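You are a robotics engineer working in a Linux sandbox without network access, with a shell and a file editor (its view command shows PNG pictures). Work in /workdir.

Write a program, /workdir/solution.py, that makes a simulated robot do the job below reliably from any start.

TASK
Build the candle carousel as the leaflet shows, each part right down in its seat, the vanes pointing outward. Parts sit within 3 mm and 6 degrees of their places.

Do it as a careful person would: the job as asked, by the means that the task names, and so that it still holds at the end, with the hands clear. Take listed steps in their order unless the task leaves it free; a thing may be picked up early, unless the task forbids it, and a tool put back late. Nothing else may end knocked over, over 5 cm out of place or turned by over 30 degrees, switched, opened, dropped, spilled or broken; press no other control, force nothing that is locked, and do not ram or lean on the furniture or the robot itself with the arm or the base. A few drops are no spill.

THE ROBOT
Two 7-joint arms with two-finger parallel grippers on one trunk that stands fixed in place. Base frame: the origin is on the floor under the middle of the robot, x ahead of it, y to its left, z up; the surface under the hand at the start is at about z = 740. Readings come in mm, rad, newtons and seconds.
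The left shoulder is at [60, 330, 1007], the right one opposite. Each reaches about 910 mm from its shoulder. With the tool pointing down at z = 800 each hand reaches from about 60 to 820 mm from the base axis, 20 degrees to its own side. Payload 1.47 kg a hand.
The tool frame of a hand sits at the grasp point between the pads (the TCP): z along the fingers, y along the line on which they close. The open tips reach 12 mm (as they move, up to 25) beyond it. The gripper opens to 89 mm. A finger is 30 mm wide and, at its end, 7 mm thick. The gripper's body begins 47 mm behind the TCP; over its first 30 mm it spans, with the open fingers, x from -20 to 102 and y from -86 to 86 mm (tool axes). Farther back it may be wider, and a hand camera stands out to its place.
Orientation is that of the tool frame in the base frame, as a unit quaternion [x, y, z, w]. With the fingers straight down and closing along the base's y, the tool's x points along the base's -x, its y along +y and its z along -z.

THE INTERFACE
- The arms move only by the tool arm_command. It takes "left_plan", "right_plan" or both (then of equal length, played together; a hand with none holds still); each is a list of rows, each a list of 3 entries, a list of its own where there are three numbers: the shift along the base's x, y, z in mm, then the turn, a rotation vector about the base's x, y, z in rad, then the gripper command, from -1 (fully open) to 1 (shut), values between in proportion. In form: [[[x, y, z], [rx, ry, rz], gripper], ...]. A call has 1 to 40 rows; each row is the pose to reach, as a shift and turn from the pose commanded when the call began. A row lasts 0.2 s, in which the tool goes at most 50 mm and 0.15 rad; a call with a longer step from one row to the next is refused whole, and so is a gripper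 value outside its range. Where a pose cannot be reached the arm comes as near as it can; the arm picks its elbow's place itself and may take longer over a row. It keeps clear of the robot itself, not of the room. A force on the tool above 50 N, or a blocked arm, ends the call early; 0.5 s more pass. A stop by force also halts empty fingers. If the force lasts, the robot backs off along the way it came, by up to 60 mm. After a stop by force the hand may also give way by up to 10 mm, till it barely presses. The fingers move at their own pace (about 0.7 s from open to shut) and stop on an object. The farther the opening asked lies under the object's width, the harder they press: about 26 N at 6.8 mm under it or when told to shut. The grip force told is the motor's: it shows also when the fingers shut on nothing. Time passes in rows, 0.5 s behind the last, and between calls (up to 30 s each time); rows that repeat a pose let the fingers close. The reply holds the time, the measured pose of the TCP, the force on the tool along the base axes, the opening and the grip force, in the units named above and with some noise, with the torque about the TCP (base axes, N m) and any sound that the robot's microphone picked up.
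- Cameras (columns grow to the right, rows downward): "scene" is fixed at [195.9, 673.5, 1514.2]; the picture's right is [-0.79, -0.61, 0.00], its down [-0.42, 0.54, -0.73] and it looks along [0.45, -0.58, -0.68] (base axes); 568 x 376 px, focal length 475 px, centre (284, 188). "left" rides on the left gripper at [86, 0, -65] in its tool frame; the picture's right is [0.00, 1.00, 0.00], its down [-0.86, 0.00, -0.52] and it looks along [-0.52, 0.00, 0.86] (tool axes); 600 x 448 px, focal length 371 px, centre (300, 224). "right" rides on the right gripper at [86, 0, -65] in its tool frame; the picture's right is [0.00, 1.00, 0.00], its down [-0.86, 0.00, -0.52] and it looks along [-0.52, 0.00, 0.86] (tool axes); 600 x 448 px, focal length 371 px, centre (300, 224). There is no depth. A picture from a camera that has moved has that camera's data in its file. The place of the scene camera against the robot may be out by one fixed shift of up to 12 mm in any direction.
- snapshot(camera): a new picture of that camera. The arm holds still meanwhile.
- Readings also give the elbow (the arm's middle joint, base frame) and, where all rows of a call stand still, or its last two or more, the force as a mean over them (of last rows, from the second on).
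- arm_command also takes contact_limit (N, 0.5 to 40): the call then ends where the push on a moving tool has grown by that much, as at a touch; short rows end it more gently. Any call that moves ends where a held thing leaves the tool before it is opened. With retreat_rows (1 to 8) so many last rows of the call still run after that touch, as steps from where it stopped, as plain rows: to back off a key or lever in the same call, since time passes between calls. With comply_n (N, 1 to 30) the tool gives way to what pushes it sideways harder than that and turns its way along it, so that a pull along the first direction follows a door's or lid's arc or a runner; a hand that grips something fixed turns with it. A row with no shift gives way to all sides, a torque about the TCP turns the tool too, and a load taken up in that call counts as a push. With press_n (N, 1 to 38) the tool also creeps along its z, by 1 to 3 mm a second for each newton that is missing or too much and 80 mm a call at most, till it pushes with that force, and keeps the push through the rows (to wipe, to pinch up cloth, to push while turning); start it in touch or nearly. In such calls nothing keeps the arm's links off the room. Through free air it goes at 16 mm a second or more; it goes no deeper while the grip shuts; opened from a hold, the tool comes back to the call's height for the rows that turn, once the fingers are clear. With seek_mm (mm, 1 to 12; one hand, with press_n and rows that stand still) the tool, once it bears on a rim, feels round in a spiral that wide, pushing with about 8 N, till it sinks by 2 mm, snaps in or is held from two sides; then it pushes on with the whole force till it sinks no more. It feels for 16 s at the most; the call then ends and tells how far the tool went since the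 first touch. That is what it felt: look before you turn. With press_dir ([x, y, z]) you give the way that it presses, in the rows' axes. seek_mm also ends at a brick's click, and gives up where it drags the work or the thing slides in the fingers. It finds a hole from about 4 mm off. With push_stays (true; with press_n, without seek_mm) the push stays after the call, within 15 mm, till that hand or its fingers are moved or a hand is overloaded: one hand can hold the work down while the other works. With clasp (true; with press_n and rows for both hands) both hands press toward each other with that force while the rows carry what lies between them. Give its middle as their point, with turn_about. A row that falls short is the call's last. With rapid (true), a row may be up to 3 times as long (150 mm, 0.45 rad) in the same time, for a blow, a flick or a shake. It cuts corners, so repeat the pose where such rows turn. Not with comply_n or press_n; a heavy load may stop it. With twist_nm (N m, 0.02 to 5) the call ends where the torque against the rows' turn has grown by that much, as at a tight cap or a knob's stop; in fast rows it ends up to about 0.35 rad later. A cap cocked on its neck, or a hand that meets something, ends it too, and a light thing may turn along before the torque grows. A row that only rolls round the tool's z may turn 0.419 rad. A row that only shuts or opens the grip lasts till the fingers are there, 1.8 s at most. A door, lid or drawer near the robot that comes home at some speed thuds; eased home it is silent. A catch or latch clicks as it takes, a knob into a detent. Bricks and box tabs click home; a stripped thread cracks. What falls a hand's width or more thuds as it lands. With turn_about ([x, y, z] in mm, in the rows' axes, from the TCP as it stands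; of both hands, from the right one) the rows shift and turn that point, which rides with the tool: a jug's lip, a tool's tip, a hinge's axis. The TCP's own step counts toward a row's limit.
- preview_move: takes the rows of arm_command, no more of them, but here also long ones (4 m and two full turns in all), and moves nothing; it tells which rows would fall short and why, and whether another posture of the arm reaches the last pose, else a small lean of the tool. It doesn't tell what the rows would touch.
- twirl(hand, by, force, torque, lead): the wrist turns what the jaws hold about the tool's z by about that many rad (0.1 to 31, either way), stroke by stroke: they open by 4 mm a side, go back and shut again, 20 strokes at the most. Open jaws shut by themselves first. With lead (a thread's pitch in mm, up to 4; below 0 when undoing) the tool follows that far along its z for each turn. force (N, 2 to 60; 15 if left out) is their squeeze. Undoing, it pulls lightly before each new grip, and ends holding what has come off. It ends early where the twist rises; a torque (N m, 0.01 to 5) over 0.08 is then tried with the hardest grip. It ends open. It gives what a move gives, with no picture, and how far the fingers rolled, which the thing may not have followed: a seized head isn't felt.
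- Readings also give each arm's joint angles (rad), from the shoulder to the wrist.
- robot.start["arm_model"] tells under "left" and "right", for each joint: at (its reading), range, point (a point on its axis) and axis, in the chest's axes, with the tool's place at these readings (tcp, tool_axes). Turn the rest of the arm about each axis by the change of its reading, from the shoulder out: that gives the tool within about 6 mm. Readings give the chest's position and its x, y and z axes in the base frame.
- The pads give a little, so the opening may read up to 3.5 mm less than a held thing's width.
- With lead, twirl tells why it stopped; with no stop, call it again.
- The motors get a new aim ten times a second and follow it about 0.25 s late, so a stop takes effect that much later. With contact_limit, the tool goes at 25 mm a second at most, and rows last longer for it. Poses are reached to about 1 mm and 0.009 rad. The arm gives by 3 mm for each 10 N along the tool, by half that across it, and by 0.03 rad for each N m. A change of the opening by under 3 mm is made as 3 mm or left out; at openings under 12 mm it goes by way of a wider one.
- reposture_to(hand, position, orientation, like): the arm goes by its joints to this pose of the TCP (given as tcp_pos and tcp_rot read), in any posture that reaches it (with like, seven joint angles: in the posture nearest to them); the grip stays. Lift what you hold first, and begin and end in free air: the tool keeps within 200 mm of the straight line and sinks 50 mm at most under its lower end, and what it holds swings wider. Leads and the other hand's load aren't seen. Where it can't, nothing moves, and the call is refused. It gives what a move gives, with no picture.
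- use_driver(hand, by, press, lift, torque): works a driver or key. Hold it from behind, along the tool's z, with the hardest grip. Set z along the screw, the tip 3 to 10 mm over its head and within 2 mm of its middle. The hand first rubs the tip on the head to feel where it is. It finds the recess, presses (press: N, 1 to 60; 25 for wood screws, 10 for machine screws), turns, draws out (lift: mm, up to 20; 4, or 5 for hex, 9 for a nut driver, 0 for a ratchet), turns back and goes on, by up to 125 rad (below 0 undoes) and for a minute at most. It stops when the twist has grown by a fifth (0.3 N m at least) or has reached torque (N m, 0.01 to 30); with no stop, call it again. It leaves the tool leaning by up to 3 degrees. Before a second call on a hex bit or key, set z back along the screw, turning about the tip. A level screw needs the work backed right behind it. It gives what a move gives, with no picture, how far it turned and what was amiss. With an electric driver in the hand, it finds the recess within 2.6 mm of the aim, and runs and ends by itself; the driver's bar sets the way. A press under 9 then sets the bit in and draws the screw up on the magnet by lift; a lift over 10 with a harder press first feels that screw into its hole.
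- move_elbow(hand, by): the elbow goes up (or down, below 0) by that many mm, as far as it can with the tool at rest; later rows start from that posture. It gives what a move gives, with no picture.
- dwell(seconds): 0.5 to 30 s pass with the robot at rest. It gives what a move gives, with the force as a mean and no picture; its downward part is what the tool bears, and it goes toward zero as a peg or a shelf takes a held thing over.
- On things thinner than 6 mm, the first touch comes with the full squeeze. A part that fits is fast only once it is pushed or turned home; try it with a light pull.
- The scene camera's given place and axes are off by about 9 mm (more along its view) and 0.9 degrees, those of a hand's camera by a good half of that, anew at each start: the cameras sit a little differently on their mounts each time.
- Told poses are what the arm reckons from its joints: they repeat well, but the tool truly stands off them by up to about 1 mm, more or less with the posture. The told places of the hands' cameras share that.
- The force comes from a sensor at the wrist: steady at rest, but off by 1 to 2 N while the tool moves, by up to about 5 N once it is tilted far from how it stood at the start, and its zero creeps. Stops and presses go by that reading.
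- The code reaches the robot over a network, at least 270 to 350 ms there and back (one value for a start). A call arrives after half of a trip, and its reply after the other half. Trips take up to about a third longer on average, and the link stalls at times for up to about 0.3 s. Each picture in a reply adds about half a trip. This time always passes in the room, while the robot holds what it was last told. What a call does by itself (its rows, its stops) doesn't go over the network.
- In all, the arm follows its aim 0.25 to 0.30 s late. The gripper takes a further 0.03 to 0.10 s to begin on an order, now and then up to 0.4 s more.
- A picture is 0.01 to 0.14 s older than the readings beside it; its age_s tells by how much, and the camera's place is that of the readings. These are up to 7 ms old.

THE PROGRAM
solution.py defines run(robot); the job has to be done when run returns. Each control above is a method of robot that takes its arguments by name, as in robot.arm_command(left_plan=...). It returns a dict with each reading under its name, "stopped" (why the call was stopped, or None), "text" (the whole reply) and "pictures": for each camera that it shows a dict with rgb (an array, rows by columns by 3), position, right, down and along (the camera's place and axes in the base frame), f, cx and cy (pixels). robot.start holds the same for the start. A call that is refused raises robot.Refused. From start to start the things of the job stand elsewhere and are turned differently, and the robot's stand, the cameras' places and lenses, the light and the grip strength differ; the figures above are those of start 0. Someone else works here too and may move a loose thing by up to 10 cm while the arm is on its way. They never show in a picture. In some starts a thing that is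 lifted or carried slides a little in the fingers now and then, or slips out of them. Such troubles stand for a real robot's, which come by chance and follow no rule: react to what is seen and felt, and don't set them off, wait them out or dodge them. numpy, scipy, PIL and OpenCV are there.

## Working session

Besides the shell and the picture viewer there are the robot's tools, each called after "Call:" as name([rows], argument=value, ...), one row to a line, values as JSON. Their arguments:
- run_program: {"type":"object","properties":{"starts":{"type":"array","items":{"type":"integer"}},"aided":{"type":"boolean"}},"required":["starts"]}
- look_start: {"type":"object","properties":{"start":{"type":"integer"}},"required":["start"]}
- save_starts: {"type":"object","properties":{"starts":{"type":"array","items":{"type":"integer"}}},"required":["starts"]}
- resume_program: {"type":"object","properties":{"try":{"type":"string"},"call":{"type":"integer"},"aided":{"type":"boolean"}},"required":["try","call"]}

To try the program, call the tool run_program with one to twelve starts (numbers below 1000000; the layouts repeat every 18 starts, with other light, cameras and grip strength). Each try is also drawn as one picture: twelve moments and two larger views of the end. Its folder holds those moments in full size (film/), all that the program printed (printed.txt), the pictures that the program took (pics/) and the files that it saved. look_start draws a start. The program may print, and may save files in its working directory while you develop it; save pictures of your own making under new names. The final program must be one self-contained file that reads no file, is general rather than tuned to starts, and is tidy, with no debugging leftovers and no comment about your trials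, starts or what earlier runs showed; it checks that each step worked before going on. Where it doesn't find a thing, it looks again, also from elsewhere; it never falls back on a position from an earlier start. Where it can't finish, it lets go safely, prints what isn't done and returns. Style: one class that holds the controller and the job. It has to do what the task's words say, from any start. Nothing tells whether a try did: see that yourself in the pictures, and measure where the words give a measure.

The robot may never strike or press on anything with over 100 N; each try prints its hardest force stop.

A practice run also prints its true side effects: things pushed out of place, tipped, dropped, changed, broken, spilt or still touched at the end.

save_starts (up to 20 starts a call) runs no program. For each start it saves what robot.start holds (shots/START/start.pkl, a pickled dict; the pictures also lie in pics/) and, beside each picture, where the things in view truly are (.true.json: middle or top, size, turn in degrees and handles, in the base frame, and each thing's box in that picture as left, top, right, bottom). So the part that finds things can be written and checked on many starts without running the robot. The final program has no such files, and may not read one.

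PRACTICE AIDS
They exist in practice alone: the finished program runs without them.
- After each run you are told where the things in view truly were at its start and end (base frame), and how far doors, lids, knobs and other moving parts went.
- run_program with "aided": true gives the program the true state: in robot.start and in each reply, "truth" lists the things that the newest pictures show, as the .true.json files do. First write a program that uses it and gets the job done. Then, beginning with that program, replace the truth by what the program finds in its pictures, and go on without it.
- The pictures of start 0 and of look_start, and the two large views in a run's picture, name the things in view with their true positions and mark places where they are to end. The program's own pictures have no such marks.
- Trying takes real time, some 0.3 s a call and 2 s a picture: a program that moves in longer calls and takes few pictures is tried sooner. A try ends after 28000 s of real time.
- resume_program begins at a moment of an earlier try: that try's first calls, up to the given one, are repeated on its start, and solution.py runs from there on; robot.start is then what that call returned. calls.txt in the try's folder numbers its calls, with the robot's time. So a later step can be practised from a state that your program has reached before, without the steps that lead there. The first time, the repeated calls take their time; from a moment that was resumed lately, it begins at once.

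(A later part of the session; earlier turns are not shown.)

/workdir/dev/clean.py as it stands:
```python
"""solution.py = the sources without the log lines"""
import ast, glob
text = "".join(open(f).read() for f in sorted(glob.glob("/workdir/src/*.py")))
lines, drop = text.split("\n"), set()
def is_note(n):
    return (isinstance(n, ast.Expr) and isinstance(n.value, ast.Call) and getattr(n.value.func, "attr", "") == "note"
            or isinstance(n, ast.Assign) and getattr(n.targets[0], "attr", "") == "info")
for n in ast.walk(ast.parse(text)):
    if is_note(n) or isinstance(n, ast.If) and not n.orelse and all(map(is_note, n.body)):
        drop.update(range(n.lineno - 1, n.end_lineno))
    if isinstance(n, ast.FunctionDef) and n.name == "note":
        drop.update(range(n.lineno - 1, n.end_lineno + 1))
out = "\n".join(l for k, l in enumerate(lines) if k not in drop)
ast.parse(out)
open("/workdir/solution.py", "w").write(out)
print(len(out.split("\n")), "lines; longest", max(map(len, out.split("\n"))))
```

```bash
cd /workdir; python tmp/dg.py 028; for d in runs/028*; do echo $d; grep "spindle" $d/log.txt | grep -v TRUTH | awk '/TEST DROP/{f=1} f' | grep "PLAN\|gripped\|try\|DOWN\|SEATED\|TROUBLE\|refit" | cut -d' ' -f2,4- | cut -c1-120; done
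```

```text
028_start128 | refit 0.36 p90 spindle; load 0.72 p54 pillar; assembly 0.66 p39 ; seated 0.68 p58 pillar;
    p77:TEST DROP spindle 5 11 [547.19 94.71 997.87] | p77:TROUBLE the spindle slipped out of the fingers | p80:RELAY spindle left 7.90 [494.47 343.6 741.98] | p83:PLAN spindle 3.10 p82 | p86:TROUBLE the grip on the spindle isn't right | p89:PLAN spindle 4.10 p82
028_start144 | refit 0.61 p83 spindle; load 0.54 p61 pillar; assembly 0.67 p97 ; seated 0.65 p65 pillar;
    p76:TEST DROP spindle 2 11 [709.89 107.35 945.57] | p76:TROUBLE the spindle slipped out of the fingers | p79:RELAY spindle left 4.70 [561.17 49.37 743.49] | p82:PLAN spindle 3.30 p-89 | p85:TROUBLE the grip on the spindle isn't right | p88:PLAN spindle 3.80 p82
028_start145 | refit 0.28 p87 spindle; load 0.7 p62 pillar; assembly 0.0 p97 ; seated 0.64 p66 pillar;
    p23:turntablex2 | p77:TEST DROP spindle 4 11 [658.42 41.32 984.29] | p77:TROUBLE the spindle slipped out of the fingers | p80:RELAY spindle left 7.90 [482.15 228.82 742.28] | p82:TROUBLE the spindle has been moved | p85:RELAY spindle left 8.70 [388.7 109.75 742.28] | p87:TROUBLE the spindle has been moved | p90:RELAY spindle left 9.50 [531.5 189.93 742.3 ] | p93:PLAN spindle 3.50 p-89
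028_start146 | refit 0.75 p81 spindle; load 0.75 p70 beam; assembly 0.0 p84 ; seated 0.81 p74 beam;
    p77:TEST DROP spindle 3 11 [585.75 160.55 963.28] | p77:TROUBLE the spindle slipped out of the fingers | p80:PLAN spindle 4.70 p-89
028_start147 | refit 0.7 p51 pillar; load 0.72 p86 spindle; assembly 0.65 p86 ; seated 0.7 p58 pillar;
    p77:TEST DROP spindle 1 11 [702.52 281.73 985.66] | p77:TROUBLE the spindle slipped out of the fingers
028_start148 | refit 0.36 p90 spindle; load 0.65 p54 pillar; assembly 0.0 p93 ; seated 0.7 p58 pillar;
    p77:TEST DROP spindle 2 11 [634.11 247.27 942.02] | p77:TROUBLE the spindle slipped out of the fingers | p80:RELAY spindle left 6.70 [455.45 267.71 741.65] | p83:PLAN spindle 3.20 p82 | p86:TROUBLE the grip on the spindle isn't right | p89:PLAN spindle 2.90 p-89
runs/028_start128
p77 TROUBLE the spindle slipped out of the fingers
p81 refit spindle 0.74 221 [ 1.04  1.44  0.02 -0.06  0.01 -0.09] [0.09 0.03 0.1 ]
p82 refit spindle 0.93 297 [-0.34 -0.18  0.07  0.12 -0.47  0.19] [-0.1  -0.04  0.16]
p83 refit spindle 0.95 292 [-0.07 -0.05  0.07 -0.66 -1.13  0.16] [-0.05  0.04  0.05]
p83 gripped spindle 6.10 [-0.08  0.21 -0.55  1.47  0.05  0.49]
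p83 PLAN spindle left 3.10 pitch 82
p84 refit spindle 0.58 148 [-0.21  0.71  0.02  0.7  -0.36  1.02] [0.07 0.01 0.13]
p85 refit spindle 0.63 156 [-0.01 -0.66  0.01 -0.23 -0.17  0.08] [ 0.11 -0.15 -0.05]
p86 refit spindle 0.54 127 [ 0.16  0.64  0.    0.52 -0.21  0.05] [-0.45 -0.06 -0.12]
p86 gripped spindle 0.00 [-0.95  0.43 -0.67 -0.05 -0.69 -0.14]
p86 TROUBLE the grip on the spindle isn't right
p89 PLAN spindle left 4.10 pitch 82
p90 refit spindle 0.36 149 [ 0.7  -1.24 -0.02 -1.24  0.55  0.1 ] [ 0.07 -0.07 -0.12]
p91 refit spindle 0.79 167 [ 0.9   1.67 -0.03  1.34 -0.4  -0.48] [-1.28  0.58 -0.23]
p92 refit spindle 0.73 129 [-2.84 -0.69 -0.06 -0.    0.33  0.77] [-0.2   0.21 -0.15]
p92 gripped spindle 15.70 [ 1.66  2.63 -1.03 -0.57 -0.3  -0.75]
p94 try spindle (0 0) [-0.24 -0.06 -0.29] [ 0.06 -0.18 -6.19]
p95 try spindle (0 0) [ 1.29 -0.23 -0.61] [ 0.17 -0.46 -5.71]
p95 DOWN spindle [ 0.19 -0.45  0.68]
p98 SEATED spindle 0.78 209 [-0.19  0.01 -0.64 -0.33 -0.15  0.07]
runs/028_start144
p76 TROUBLE the spindle slipped out of the fingers
p80 refit spindle 0.78 196 [-2.06  2.64 -0.    0.28  0.13  0.37] [-0.09  0.06 -0.02]
p81 refit spindle 0.91 203 [-0.8   2.7   0.   -1.3  -0.85 -0.06] [ 0.09 -0.29  0.18]
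p82 refit spindle 0.86 193 [ 0.03  1.18  0.11  0.15 -1.9  -0.02] [ 0.22 -0.36  0.28]
p82 gripped spindle 15.60 [ 1.08 -0.6   0.88 -1.67 -0.71  0.52]
p82 PLAN spindle left 3.30 pitch -89
p83 refit spindle 0.61 195 [1.49 0.59 0.   0.76 1.31 0.6 ] [ 0.48  0.37 -0.07]
p84 refit spindle 0.83 217 [ 2.29 -1.26 -0.02  0.48  1.46 -0.04] [ 0.13 -0.3  -0.1 ]
p85 refit spindle 0.69 220 [ 0.71 -1.   -0.01 -0.09  0.96 -0.16] [-0.04 -0.15 -0.08]
p85 gripped spindle 0.00 [ 1.25 -0.84 -0.72 -0.44 -0.7   0.02]
p85 TROUBLE the grip on the spindle isn't right
p88 PLAN spindle right 3.80 pitch 82
p89 refit spindle 0.65 139 [-0.14 -0.4   0.02 -0.03 -0.11 -0.08] [-0.14 -0.16  0.1 ]
p90 refit spindle 0.95 150 [ 0.22 -0.55  0.06 -0.14 -0.21 -0.24] [-0.01 -0.    0.2 ]
p91 refit spindle 0.84 139 [-0.28  0.07  0.04  0.08  0.07  0.02] [-0.15 -0.1  -0.1 ]
p91 gripped spindle 15.60 [-0.51 -0.69  0.5   0.16  0.12  0.18]
p93 try spindle (0 0) [-0.25 -0.39  0.14] [ 0.58  0.11 -5.93]
p94 try spindle (0 0) [-0.7   0.64 -0.05] [-0.31  0.7  -5.55]
p94 DOWN spindle [-0.57  0.45 -0.95]
p97 SEATED spindle 0.78 230 [-0.47 -0.18 -0.09 -0.15  0.34 -0.01]
runs/028_start145
p77 TROUBLE the spindle slipped out of the fingers
p81 refit spindle 0.43 206 [-0.99 -0.96 -0.   -0.11 -0.06 -0.36] [-0.18 -0.12 -0.01]
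p82 refit spindle 0.29 182 [ 0.19  0.    0.   -0.43 -0.18  0.13] [0.36 0.26 0.01]
p82 TROUBLE the spindle has been moved
p86 refit spindle 0.41 204 [-2.22  2.31 -0.01  0.57  0.28 -0.66] [-0.13  0.21 -0.1 ]
p87 refit spindle 0.28 187 [-1.3   0.66 -0.01  0.88  0.37  0.73] [ 0.45 -0.04  0.04]
p87 TROUBLE the spindle has been moved
p91 refit spindle 0.79 219 [-0.18  0.85  0.03 -0.19 -0.09  0.13] [-0.03  0.02  0.13]
p92 refit spindle 0.87 286 [ 0.3   0.21  0.08  0.36  0.08 -0.1 ] [0.03 0.06 0.55]
p93 refit spindle 0.86 275 [ 0.01  0.01  0.09 -0.13 -0.06  0.01] [ 0.07  0.04 -0.01]
p93 gripped spindle 6.00 [-0.22 -0.21 -0.58 -0.04 -0.14  0.23]
p93 PLAN spindle left 3.50 pitch -89
p94 refit spindle 0.70 183 [-0.01  0.91  0.01 -0.1   0.29  0.34] [0.02 0.02 0.03]
p95 refit spindle 0.96 217 [-0.36 -1.91  0.02  0.85 -0.89 -0.37] [-0.03 -0.05  0.07]
p96 refit spindle 0.82 221 [-0.24  0.53  0.03 -0.13 -0.02  0.15] [ 0.   -0.02  0.02]
p96 gripped spindle 15.60 [ 0.44 -0.28  0.17  0.07 -0.14 -0.12]
p98 try spindle (0 0) [ 0.41 -0.23  0.66] [ 0.31 -0.23 -6.14]
p99 try spindle (0 0) [-0.47 -0.96 -0.29] [-0.01 -0.06 -5.83]
p99 DOWN spindle [ 0.24 -0.86  0.97]
p102 SEATED spindle 0.87 318 [ 0.22  0.02  1.18  0.54 -0.12  0.07]
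runs/028_start146
p77 TROUBLE the spindle slipped out of the fingers
p80 PLAN spindle left 4.70 pitch -89
p81 refit spindle 0.75 197 [ 0.37 -0.03  0.   -0.04 -0.15 -0.42] [-0.36  0.15  0.03]
p82 refit spindle 0.98 224 [-1.31 -1.36  0.03  1.24 -0.72  0.26] [-0.06 -0.14  0.14]
p83 refit spindle 0.88 226 [-0.1   0.06  0.08  0.11  0.33  0.01] [-0.04  0.1   0.31]
p83 gripped spindle 15.60 [-0.15 -0.39 -0.46  0.45  0.05 -0.08]
p85 try spindle (0 0) [-0.64  0.13  0.47] [-0.06  0.3  -5.67]
p86 try spindle (0 0) [0.21 0.15 0.03] [ 0.29 -0.15 -6.27]
p86 DOWN spindle [-0.03 -0.63  1.73]
p86 DOWN spindle [-0.14 -1.23  1.76]
p86 DOWN spindle [-0.34 -1.42  1.74]
p89 SEATED spindle 0.82 333 [-0.09  0.13  0.93  0.42  0.26  0.  ]
runs/028_start147
p77 TROUBLE the spindle slipped out of the fingers
p80 PLAN spindle left 3.70 pitch -16
p81 refit spindle 0.98 119 [ 1.28 -0.61 -0.   -0.15 -0.41  0.17] [ 0.03  0.   -0.01]
p82 refit spindle 0.96 184 [ 0.2   0.9   0.    0.07 -0.01  0.61] [-0.04  0.13 -0.12]
p83 refit spindle 0.97 229 [-0.29 -0.41 -0.    0.02  0.03 -0.51] [ 0.05  0.16 -0.53]
p83 gripped spindle 16.00 [-0.01 -0.11 -0.56 -0.02 -0.12  0.64]
p86 try spindle (0 0) [0.15 0.75 0.22] [-0.12 -0.22 -6.28]
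p87 try spindle (0 0) [ 0.63 -0.42  0.16] [ 0.72 -0.53 -5.64]
p87 DOWN spindle [1.09 0.13 0.66]
p90 SEATED spindle 0.88 335 [-0.18  0.13 -0.78 -0.63  0.11  0.04]
runs/028_start148
p77 TROUBLE the spindle slipped out of the fingers
p81 refit spindle 0.85 214 [ 0.11  0.47 -0.02 -0.39 -0.15 -0.19] [-0.07  0.03 -0.04]
p82 refit spindle 0.96 282 [-0.5   0.07 -0.04  0.53 -0.08  0.22] [-0.18 -0.07  0.11]
p83 refit spindle 0.96 322 [-0.07  0.06 -0.25  0.45  0.1  -0.02] [ 0.   -0.42 -0.19]
p83 gripped spindle 5.70 [ 0.13 -0.29 -0.32 -0.07 -0.53  0.09]
p83 PLAN spindle left 3.20 pitch 82
p84 refit spindle 0.62 140 [ 1.28  1.08  0.02 -0.32  0.14 -0.05] [0.08 0.11 0.1 ]
p85 refit spindle 0.57 161 [ 0.3   0.39  0.05  0.1  -0.15  0.06] [-0.04 -0.02  0.18]
p86 refit spindle 0.52 125 [-0.28 -0.31  0.06 -0.41  0.16  0.15] [ 0.36 -0.06 -0.02]
p86 gripped spindle 0.00 [ 0.43  0.81 -0.02  0.31  0.5  -0.33]
p86 TROUBLE the grip on the spindle isn't right
p89 PLAN spindle left 2.90 pitch -89
p90 refit spindle 0.36 192 [ 5.04 -3.46  0.    0.02  0.07 -2.77] [ 0.21 -0.89  0.23]
p91 refit spindle 0.44 222 [-1.19 -2.58  0.02  0.41 -0.11 -0.45] [-0.19  0.13  0.02]
p92 refit spindle 0.39 224 [ 0.17 -0.32  0.03  0.08 -0.05 -0.13] [-0.39  0.71  0.08]
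p92 gripped spindle 15.50 [-0.72  0.14 -0.01  0.1   0.26  0.02]
p94 try spindle (0 0) [-0.2   0.94 -0.54] [ 0.24  0.64 -6.64]
p95 try spindle (0 0) [-0.55 -0.27  0.31] [-0.5  -0.45 -6.19]
p95 DOWN spindle [-0.79 -0.11  1.04]
p98 SEATED spindle 0.81 328 [ 0.06  0.11  0.76  0.41  0.04 -0.12]
```

```bash
cd /workdir/tmp; grep -h "TRUTH spindle" ../runs/028_start148/log.txt | cut -c1-120 | tail -12;  grep -h "TRUTH spindle" ../runs/028_start144/log.txt | cut -c1-120 | tail -8; OMP_NUM_THREADS=1 python ov2.py 028_start148 85 86 028_start144 84 85 028_start128 85 86 k=spindle next 150,130,450,448 x2
```

```text
458/572 p84 c219    TRUTH spindle (400.00 209.00 746.00) off [  0.    -1.   -13.49] tilt 88
461/574 p85 c221    TRUTH spindle (400.00 209.00 746.00) off [ -1.27  -2.23 -13.96] tilt 88
464/577 p86 c223    TRUTH spindle (400.00 209.00 746.00) off [ -1.59  -2.53 -13.76] tilt 88
506/617 p91 c239    TRUTH spindle (400.00 209.00 746.00) off [-3.04  0.07 -0.04] tilt 88
509/619 p92 c241    TRUTH spindle (400.00 209.00 746.00) off [-1.39  2.2   0.47] tilt 88
549/672 p97 c259    TRUTH spindle (565.00 63.00 855.00) off [-1.38 -1.56 -0.98] tilt 0
551/674 p98 c261    TRUTH spindle (565.00 63.00 855.00) off [-1.38 -1.56 -0.98] tilt 0
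428/538 p81 c206    TRUTH spindle (727.00 109.00 746.00) off [ 0.24 -2.71  0.46] tilt 88
430/539 p82 c208    TRUTH spindle (727.00 109.00 746.00) off [ 1.17 -5.46 -1.66] tilt 88
454/563 p83 c217    TRUTH spindle (484.00 93.00 746.00) off [-6.    3.   -0.33] tilt 88
458/566 p84 c219    TRUTH spindle (484.00 93.00 746.00) off [-7.15  3.21 -2.5 ] tilt 88
460/568 p85 c221    TRUTH spindle (484.00 93.00 746.00) off [-9.63  4.47 -4.64] tilt 88
```

View /workdir/tmp/a.png

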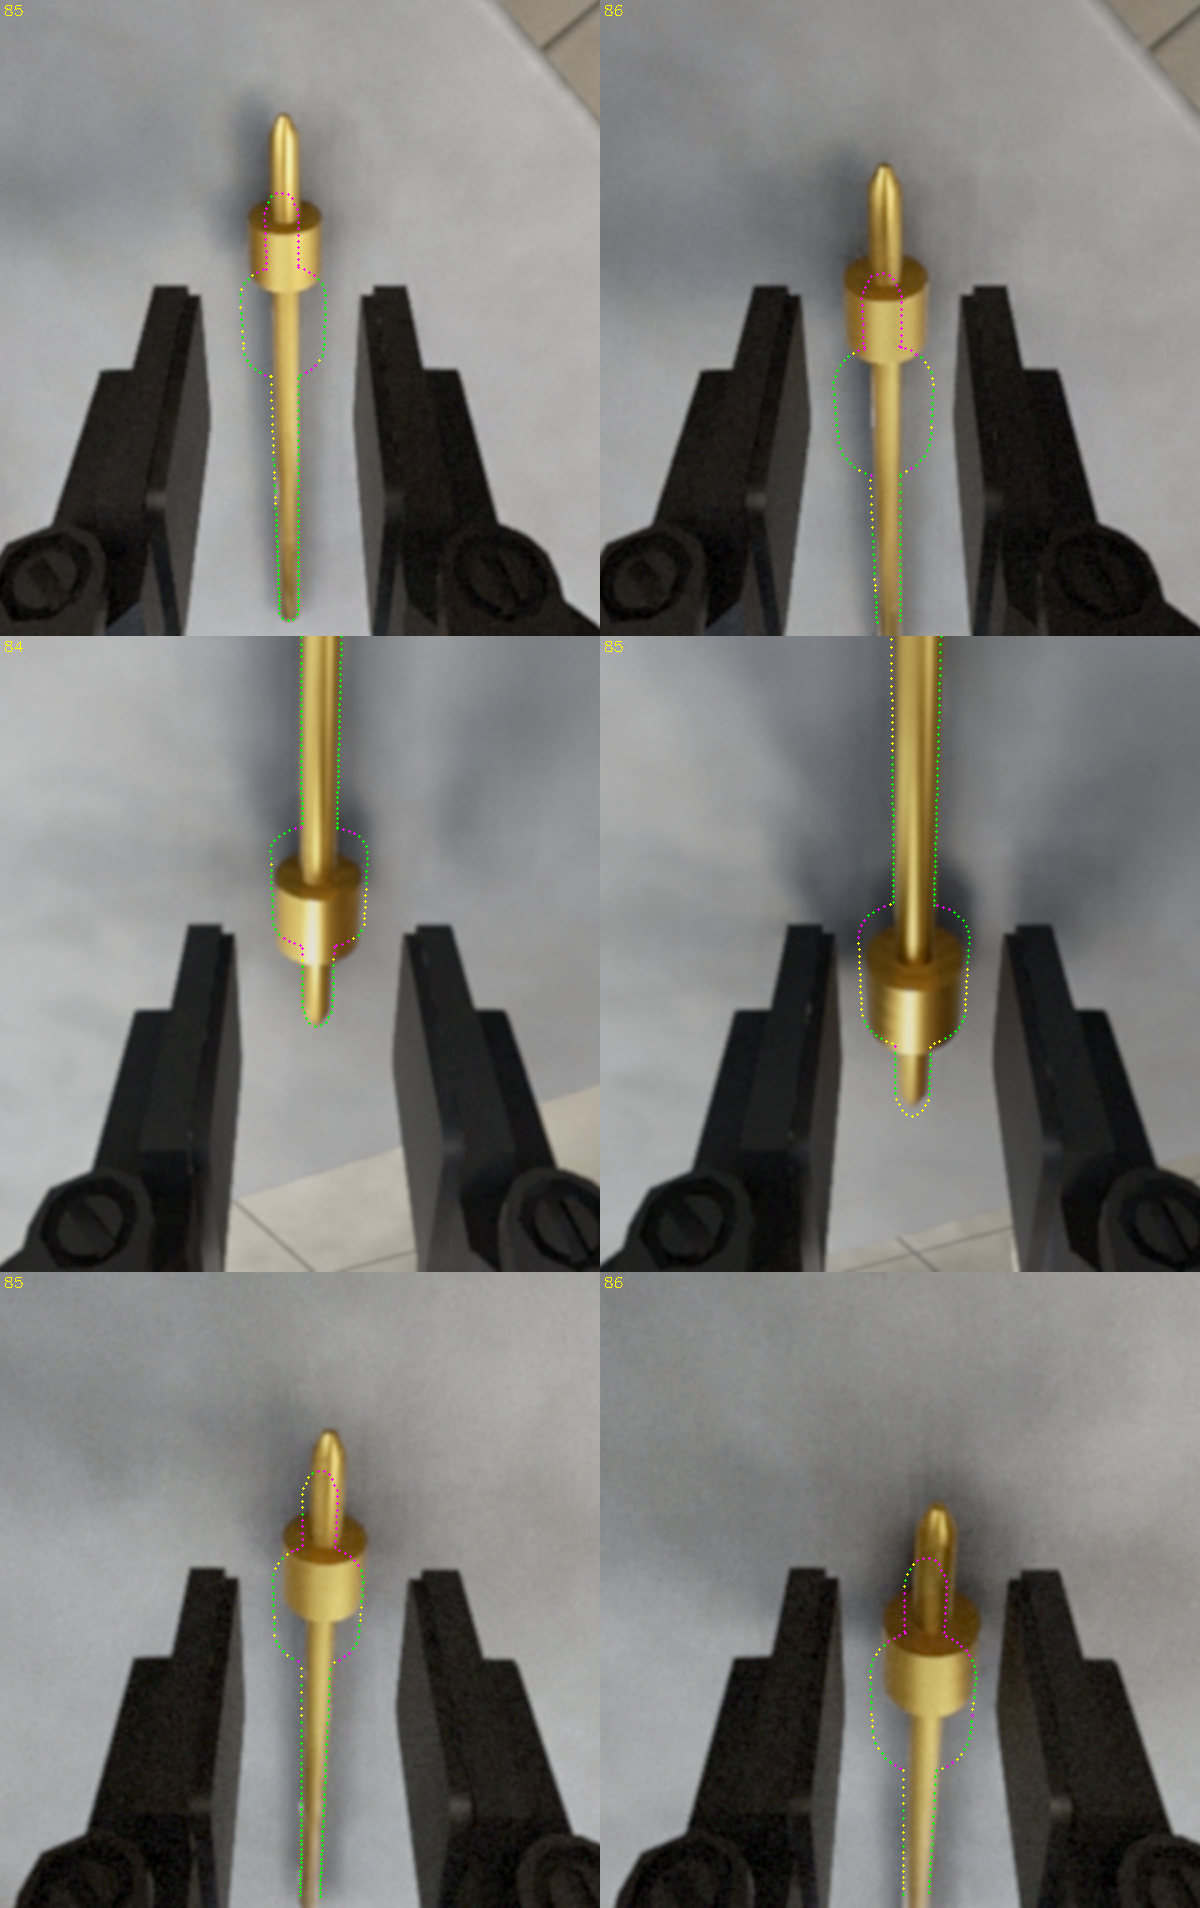

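```bash
cd /workdir; cp -r src tmp/src_028; python dev/clean.py; grep -n "note\|\.info\|truth\|open(" solution.py; wc -l solution.py; awk 'length>120' solution.py | wc -l; python -m pyflakes solution.py 2>&1 | head; cp solution.py tmp/final_029.py; sed -n '/^# -* finding/,/^# -* reach/p' solution.py | head -5; cat src/d_search.py
```

```text
1606 lines; longest 120
1605 solution.py
0
python3.13: No module named pyflakes
# ---------------------------------------------------------------- finding things

CELL, CORNER, GRID = 2.0, np.array([220.0, -760.0]), (400, 760)
FIXTURES = {"leaflet": 1, "vane rack": 2, "candle rack": 1, "pillar rack": 1, "tree rack": 1}
PARTS = {"turntable": 1, "tree": 3, "pillar": 2, "beam": 1, "spindle": 1, "candle": 4, "hub": 1, "vane": 6}


# ---------------------------------------------------------------- finding things

CELL, CORNER, GRID = 2.0, np.array([220.0, -760.0]), (400, 760)
FIXTURES = {"leaflet": 1, "vane rack": 2, "candle rack": 1, "pillar rack": 1, "tree rack": 1}
PARTS = {"turntable": 1, "tree": 3, "pillar": 2, "beam": 1, "spindle": 1, "candle": 4, "hub": 1, "vane": 6}


def vane_rest(height, pitch, roll):
    return shift(z=height) @ turn("y", pitch) @ turn("x", roll), 360


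# The ways in which a thing may rest: its pose over the table, and the turn after which it looks the same.
RESTS = {
    "leaflet": [(turn("z", -45), 90)], "base": [(shift(), 180)], "turntable": [(shift(), 120)],
    **{name + " rack": [(shift(), 180)] for name in ("vane", "candle", "pillar", "tree")},
    "tree": [(shift(), 1)], "pillar": [(shift(z=17), 1)], "beam": [(shift(), 180)], "spindle": [(shift(z=4), 1)],
    "candle": [(shift(z=4), 1)], "hub": [(shift(), 60)],
    "vane": [vane_rest(22.6, 4, 0), vane_rest(11.7, 7.7, -38.9), vane_rest(12.3, 9.5, -30)],
}
FALLEN = {
    "tree": [(shift(z=15.5) @ turn("y", 100.6), 360), (shift(z=11.35) @ turn("y", 90), 360)],
    "pillar": [(shift(z=9) @ turn("y", 90), 180), (shift(), 1)], "spindle": [(shift(z=2.7) @ turn("y", 87.7), 360)],
    "candle": [(shift(z=6.75) @ turn("y", 90), 360), (shift(), 1)], "beam": [(shift(z=12) @ turn("x", 90), 180)],
    "vane": [vane_rest(8.8, 0, -60.8), vane_rest(5.5, -6.9, -81.9), vane_rest(5.7, -8.3, 90), vane_rest(11.3, 0, 131.2),
             vane_rest(16, 5.6, 147), vane_rest(12.3, 0, 166.6)],
}


def middle(kind):
    points = np.vstack([part.points for part in SHAPES[kind]])
    return (points.min(0) + points.max(0)) / 2


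def centre(item):
    return apply(located(item), middle(item.kind)[None])[0]


def depth_in(item, points):
    """How deep each point lies in a thing; below zero outside it."""
    local = apply(inv(located(item)), points)
    return np.max([-(local @ part.planes[:, :3].T + part.planes[:, 3]).max(1) for part in item.pieces], 0)


def probes(kind, rest):
    """Points that show a resting thing's main colour, and points beside it or in its holes that don't."""
    item, level, inside, outside = thing(kind, rest), rest[2, 2] > 0.5, [], []
    for part in item.pieces:
        points = apply(rest, part.points)
        size = np.ptp(points, axis=0)
        if part.colour == item.pieces[0].colour and (part.traced if level else not part.flat):
            rim, normals = contour(points[:, :2], points, max(size[:2].max() / 8, 5))
            if size[2] > 2 * size[:2].max():
                rim[:, 2] = points[:, 2].min() + size[2] * np.linspace(0.2, 0.9, len(rim))
            margin = np.c_[normals, np.zeros(len(rim))] * max(size[:2].max() / 40, 2.5)
            inside.append(rim - margin)
            outside.append(rim + 1.8 * margin)
        elif level and part.flat and part.colour != "white":
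            outside.append(np.tile(points.mean(0), (2, 1)))
    return np.vstack(inside), np.vstack(outside)


def colour_layers(view, known):
    """For each colour, where a picture shows it and where that counts: not on the fingers or on known things."""
    chances, layers = tints(view.image), {}
    for name in set(TINT_NAMES):
        free = np.ones(view.image.shape[:2], np.float32)
        for item in [view.fingers, *known]:
            for part in item.pieces:
                if part.colour in (name, "black", "paper"):
                    corners = project(apply(in_camera(item, view), part.points))
                    cv2.fillConvexPoly(free, cv2.convexHull(corners.clip(-9999, 9999).astype(np.int32)), 0)
        free = cv2.erode(free, np.ones((3, 3)))
        layers[name] = (255 * np.dstack([chances[..., TINT_NAMES == name].sum(-1) * free, free])).astype(np.uint8)
    return layers


def colour_map(views, colour, height, known=()):
    """Over the table's grid: how well the pictures agree that there is this colour at this height."""
    total = np.zeros(GRID[::-1] + (2,), np.float32)
    lens = np.array([[FOCAL, 0, CENTRE[0]], [0, FOCAL, CENTRE[1]], [0, 0, 1]])
    for view in views:
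        view.layers = view.layers or colour_layers(view, known)
        pose = inv(located(view.hand.camera, view)) @ shift(*CORNER, height) @ np.diag([CELL, CELL, 1, 1])
        total += cv2.warpPerspective(view.layers[colour], lens @ pose[:3, [0, 1, 3]], GRID,
                                     flags=cv2.INTER_LINEAR | cv2.WARP_INVERSE_MAP)
    return (total[..., 0] / np.maximum(total[..., 1], 128)).T.copy()


def table_top(views):
    """The low and the high corner of the rectangle that the table's grey fills."""
    grey, corners = colour_map(views, "table", TABLE) + colour_map(views, "white", TABLE), []
    for profile in (np.percentile(grey, 60, axis=1), np.percentile(grey, 70, axis=0)):
        total = np.cumsum(profile - 0.35)
        end = np.argmax(total - np.minimum.accumulate(total))
        corners.append((total[:end + 1].argmin(), end))
    return CORNER + CELL * np.transpose(corners)


def on_table(table, points, margin=0):
    return ((points[..., :2] > table[0] + margin) & (points[..., :2] < table[1] - margin)).all(-1)


def guesses(views, kind, rest, period, maps, table, known=()):
    """The poses in this rest at which the colours fit best, each with its score."""
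    colour = SHAPES[kind][0].colour
    rest = shift(*-apply(rest, middle(kind)[None])[0, :2], TABLE) @ rest
    inside, outside = probes(kind, rest)
    points = np.vstack([inside, outside])
    weights = np.r_[np.full(len(inside), 1 / len(inside)), np.full(len(outside), -1 / len(outside))]
    levels = (np.round(np.r_[points[:, 2], np.median(inside[:, 2])] / 5) * 5).astype(int)
    for level in set(levels):
        if (colour, level) not in maps:
            maps[colour, level] = colour_map(views, colour, level, known)
    reach = norm(points[:, :2], axis=1).max()
    stride, least = 1 + int(reach / 70), 0.06 if kind == "spindle" else 0.15
    blurred = cv2.blur(maps[colour, levels[-1]], (int(reach / 4) + 1,) * 2)
    cells = np.argwhere(blurred[::stride, ::stride] > least) * stride
    cells = cells[on_table(table, CORNER + CELL * cells, -10)]
    yaws = np.arange(0, period, np.clip(250 / reach, 3, 10))
    scores, index = np.zeros((len(yaws), len(cells)), np.float32), cells @ (GRID[1], 1)
    for score, yaw in zip(scores, yaws):
        offsets = np.round(apply(turn("z", yaw), points)[:, :2] / CELL).astype(int) @ (GRID[1], 1)
        for offset, level, weight in zip(offsets, levels, weights):
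            score += weight * maps[colour, level].take(index + offset, mode="clip")
    best, found = scores.max(0), []
    while len(cells) and best.max() > 0.2 and len(found) < 30:
        k = best.argmax()
        found.append((best[k], shift(*CORNER + CELL * cells[k]) @ turn("z", yaws[scores[:, k].argmax()]) @ rest))
        best[norm(cells - cells[k], axis=1) * CELL < max(12, reach / 2)] = 0
    return found


def overlaps(item, others):
    """Whether a thing would share its room with one of the others; parts may stand in racks."""
    points = item.pieces[0].points
    heart = (points.min(0) + points.max(0)) / 2
    core = apply(located(item), np.vstack([heart + share * (points - heart) for share in (0.1, 0.3, 0.5, 0.7)]))
    return any((depth_in(other, core) > -1).mean() > 0.3 or other.kind == item.kind and other.parent is None
               and norm((centre(other) - centre(item)) * (1, 1, 0.3)) < 13 for other in others)


def best_views(views, item):
    """The views that show most of a thing's outline."""
    showing = [view for view in views if in_picture(project(apply(in_camera(item, view), item.pieces[0].points))).any()]
    return sorted(showing, key=lambda view: -len(outline(view, item, []).points))[:4]


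def discover(views, wanted, known, table, fallen=False):
    """Finds up to the wanted number of each kind in the pictures, besides the known things.

    A part that has fallen may also lie in other ways, or be propped up on something."""
    maps, checked, found = {}, [], []
    for kind, count in wanted.items():
        rests = RESTS[kind] + FALLEN.get(kind, []) * fallen
        for raised in (0, 11, 22) if fallen else (0,):
            options = [guess for rest, period in rests
                       for guess in guesses(views, kind, shift(z=raised) @ rest, period, maps, table, known)]
            options = [(score, thing(kind, pose)) for score, pose in sorted(options, key=lambda guess: -guess[0])]
            options = [(score, item) for score, item in options if raised or not overlaps(item, known)]
            for score, item in options[:count + 4 + 2 * len(rests)]:
                lean = 12 if raised else {"vane": 1, "spindle": 1.5, "pillar": 0.4}.get(kind, 0.05)
                free = freedom(item, (5, 5, 8 if raised else 0.05), (lean, lean, 8), shift(*centre(item)))
                widths = (10, 6, 3, 2) if raised else (6, 3, 2)
                share, length = support(fit(best_views(views, item), [free], [item], known, widths), item)
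                item.info = (round(float(score), 2), round(share, 2), length, raised)
                if share > (0.45 if fallen else 0.4) and length > 15:
                    checked.append((2 * share + score - 0.25 * bool(raised), item))
    for _, item in sorted(checked, key=lambda pair: -pair[0]):
        if sum(other.kind == item.kind for other in found) < wanted[item.kind] and not overlaps(item, known + found):
            found.append(item)
    return found
```

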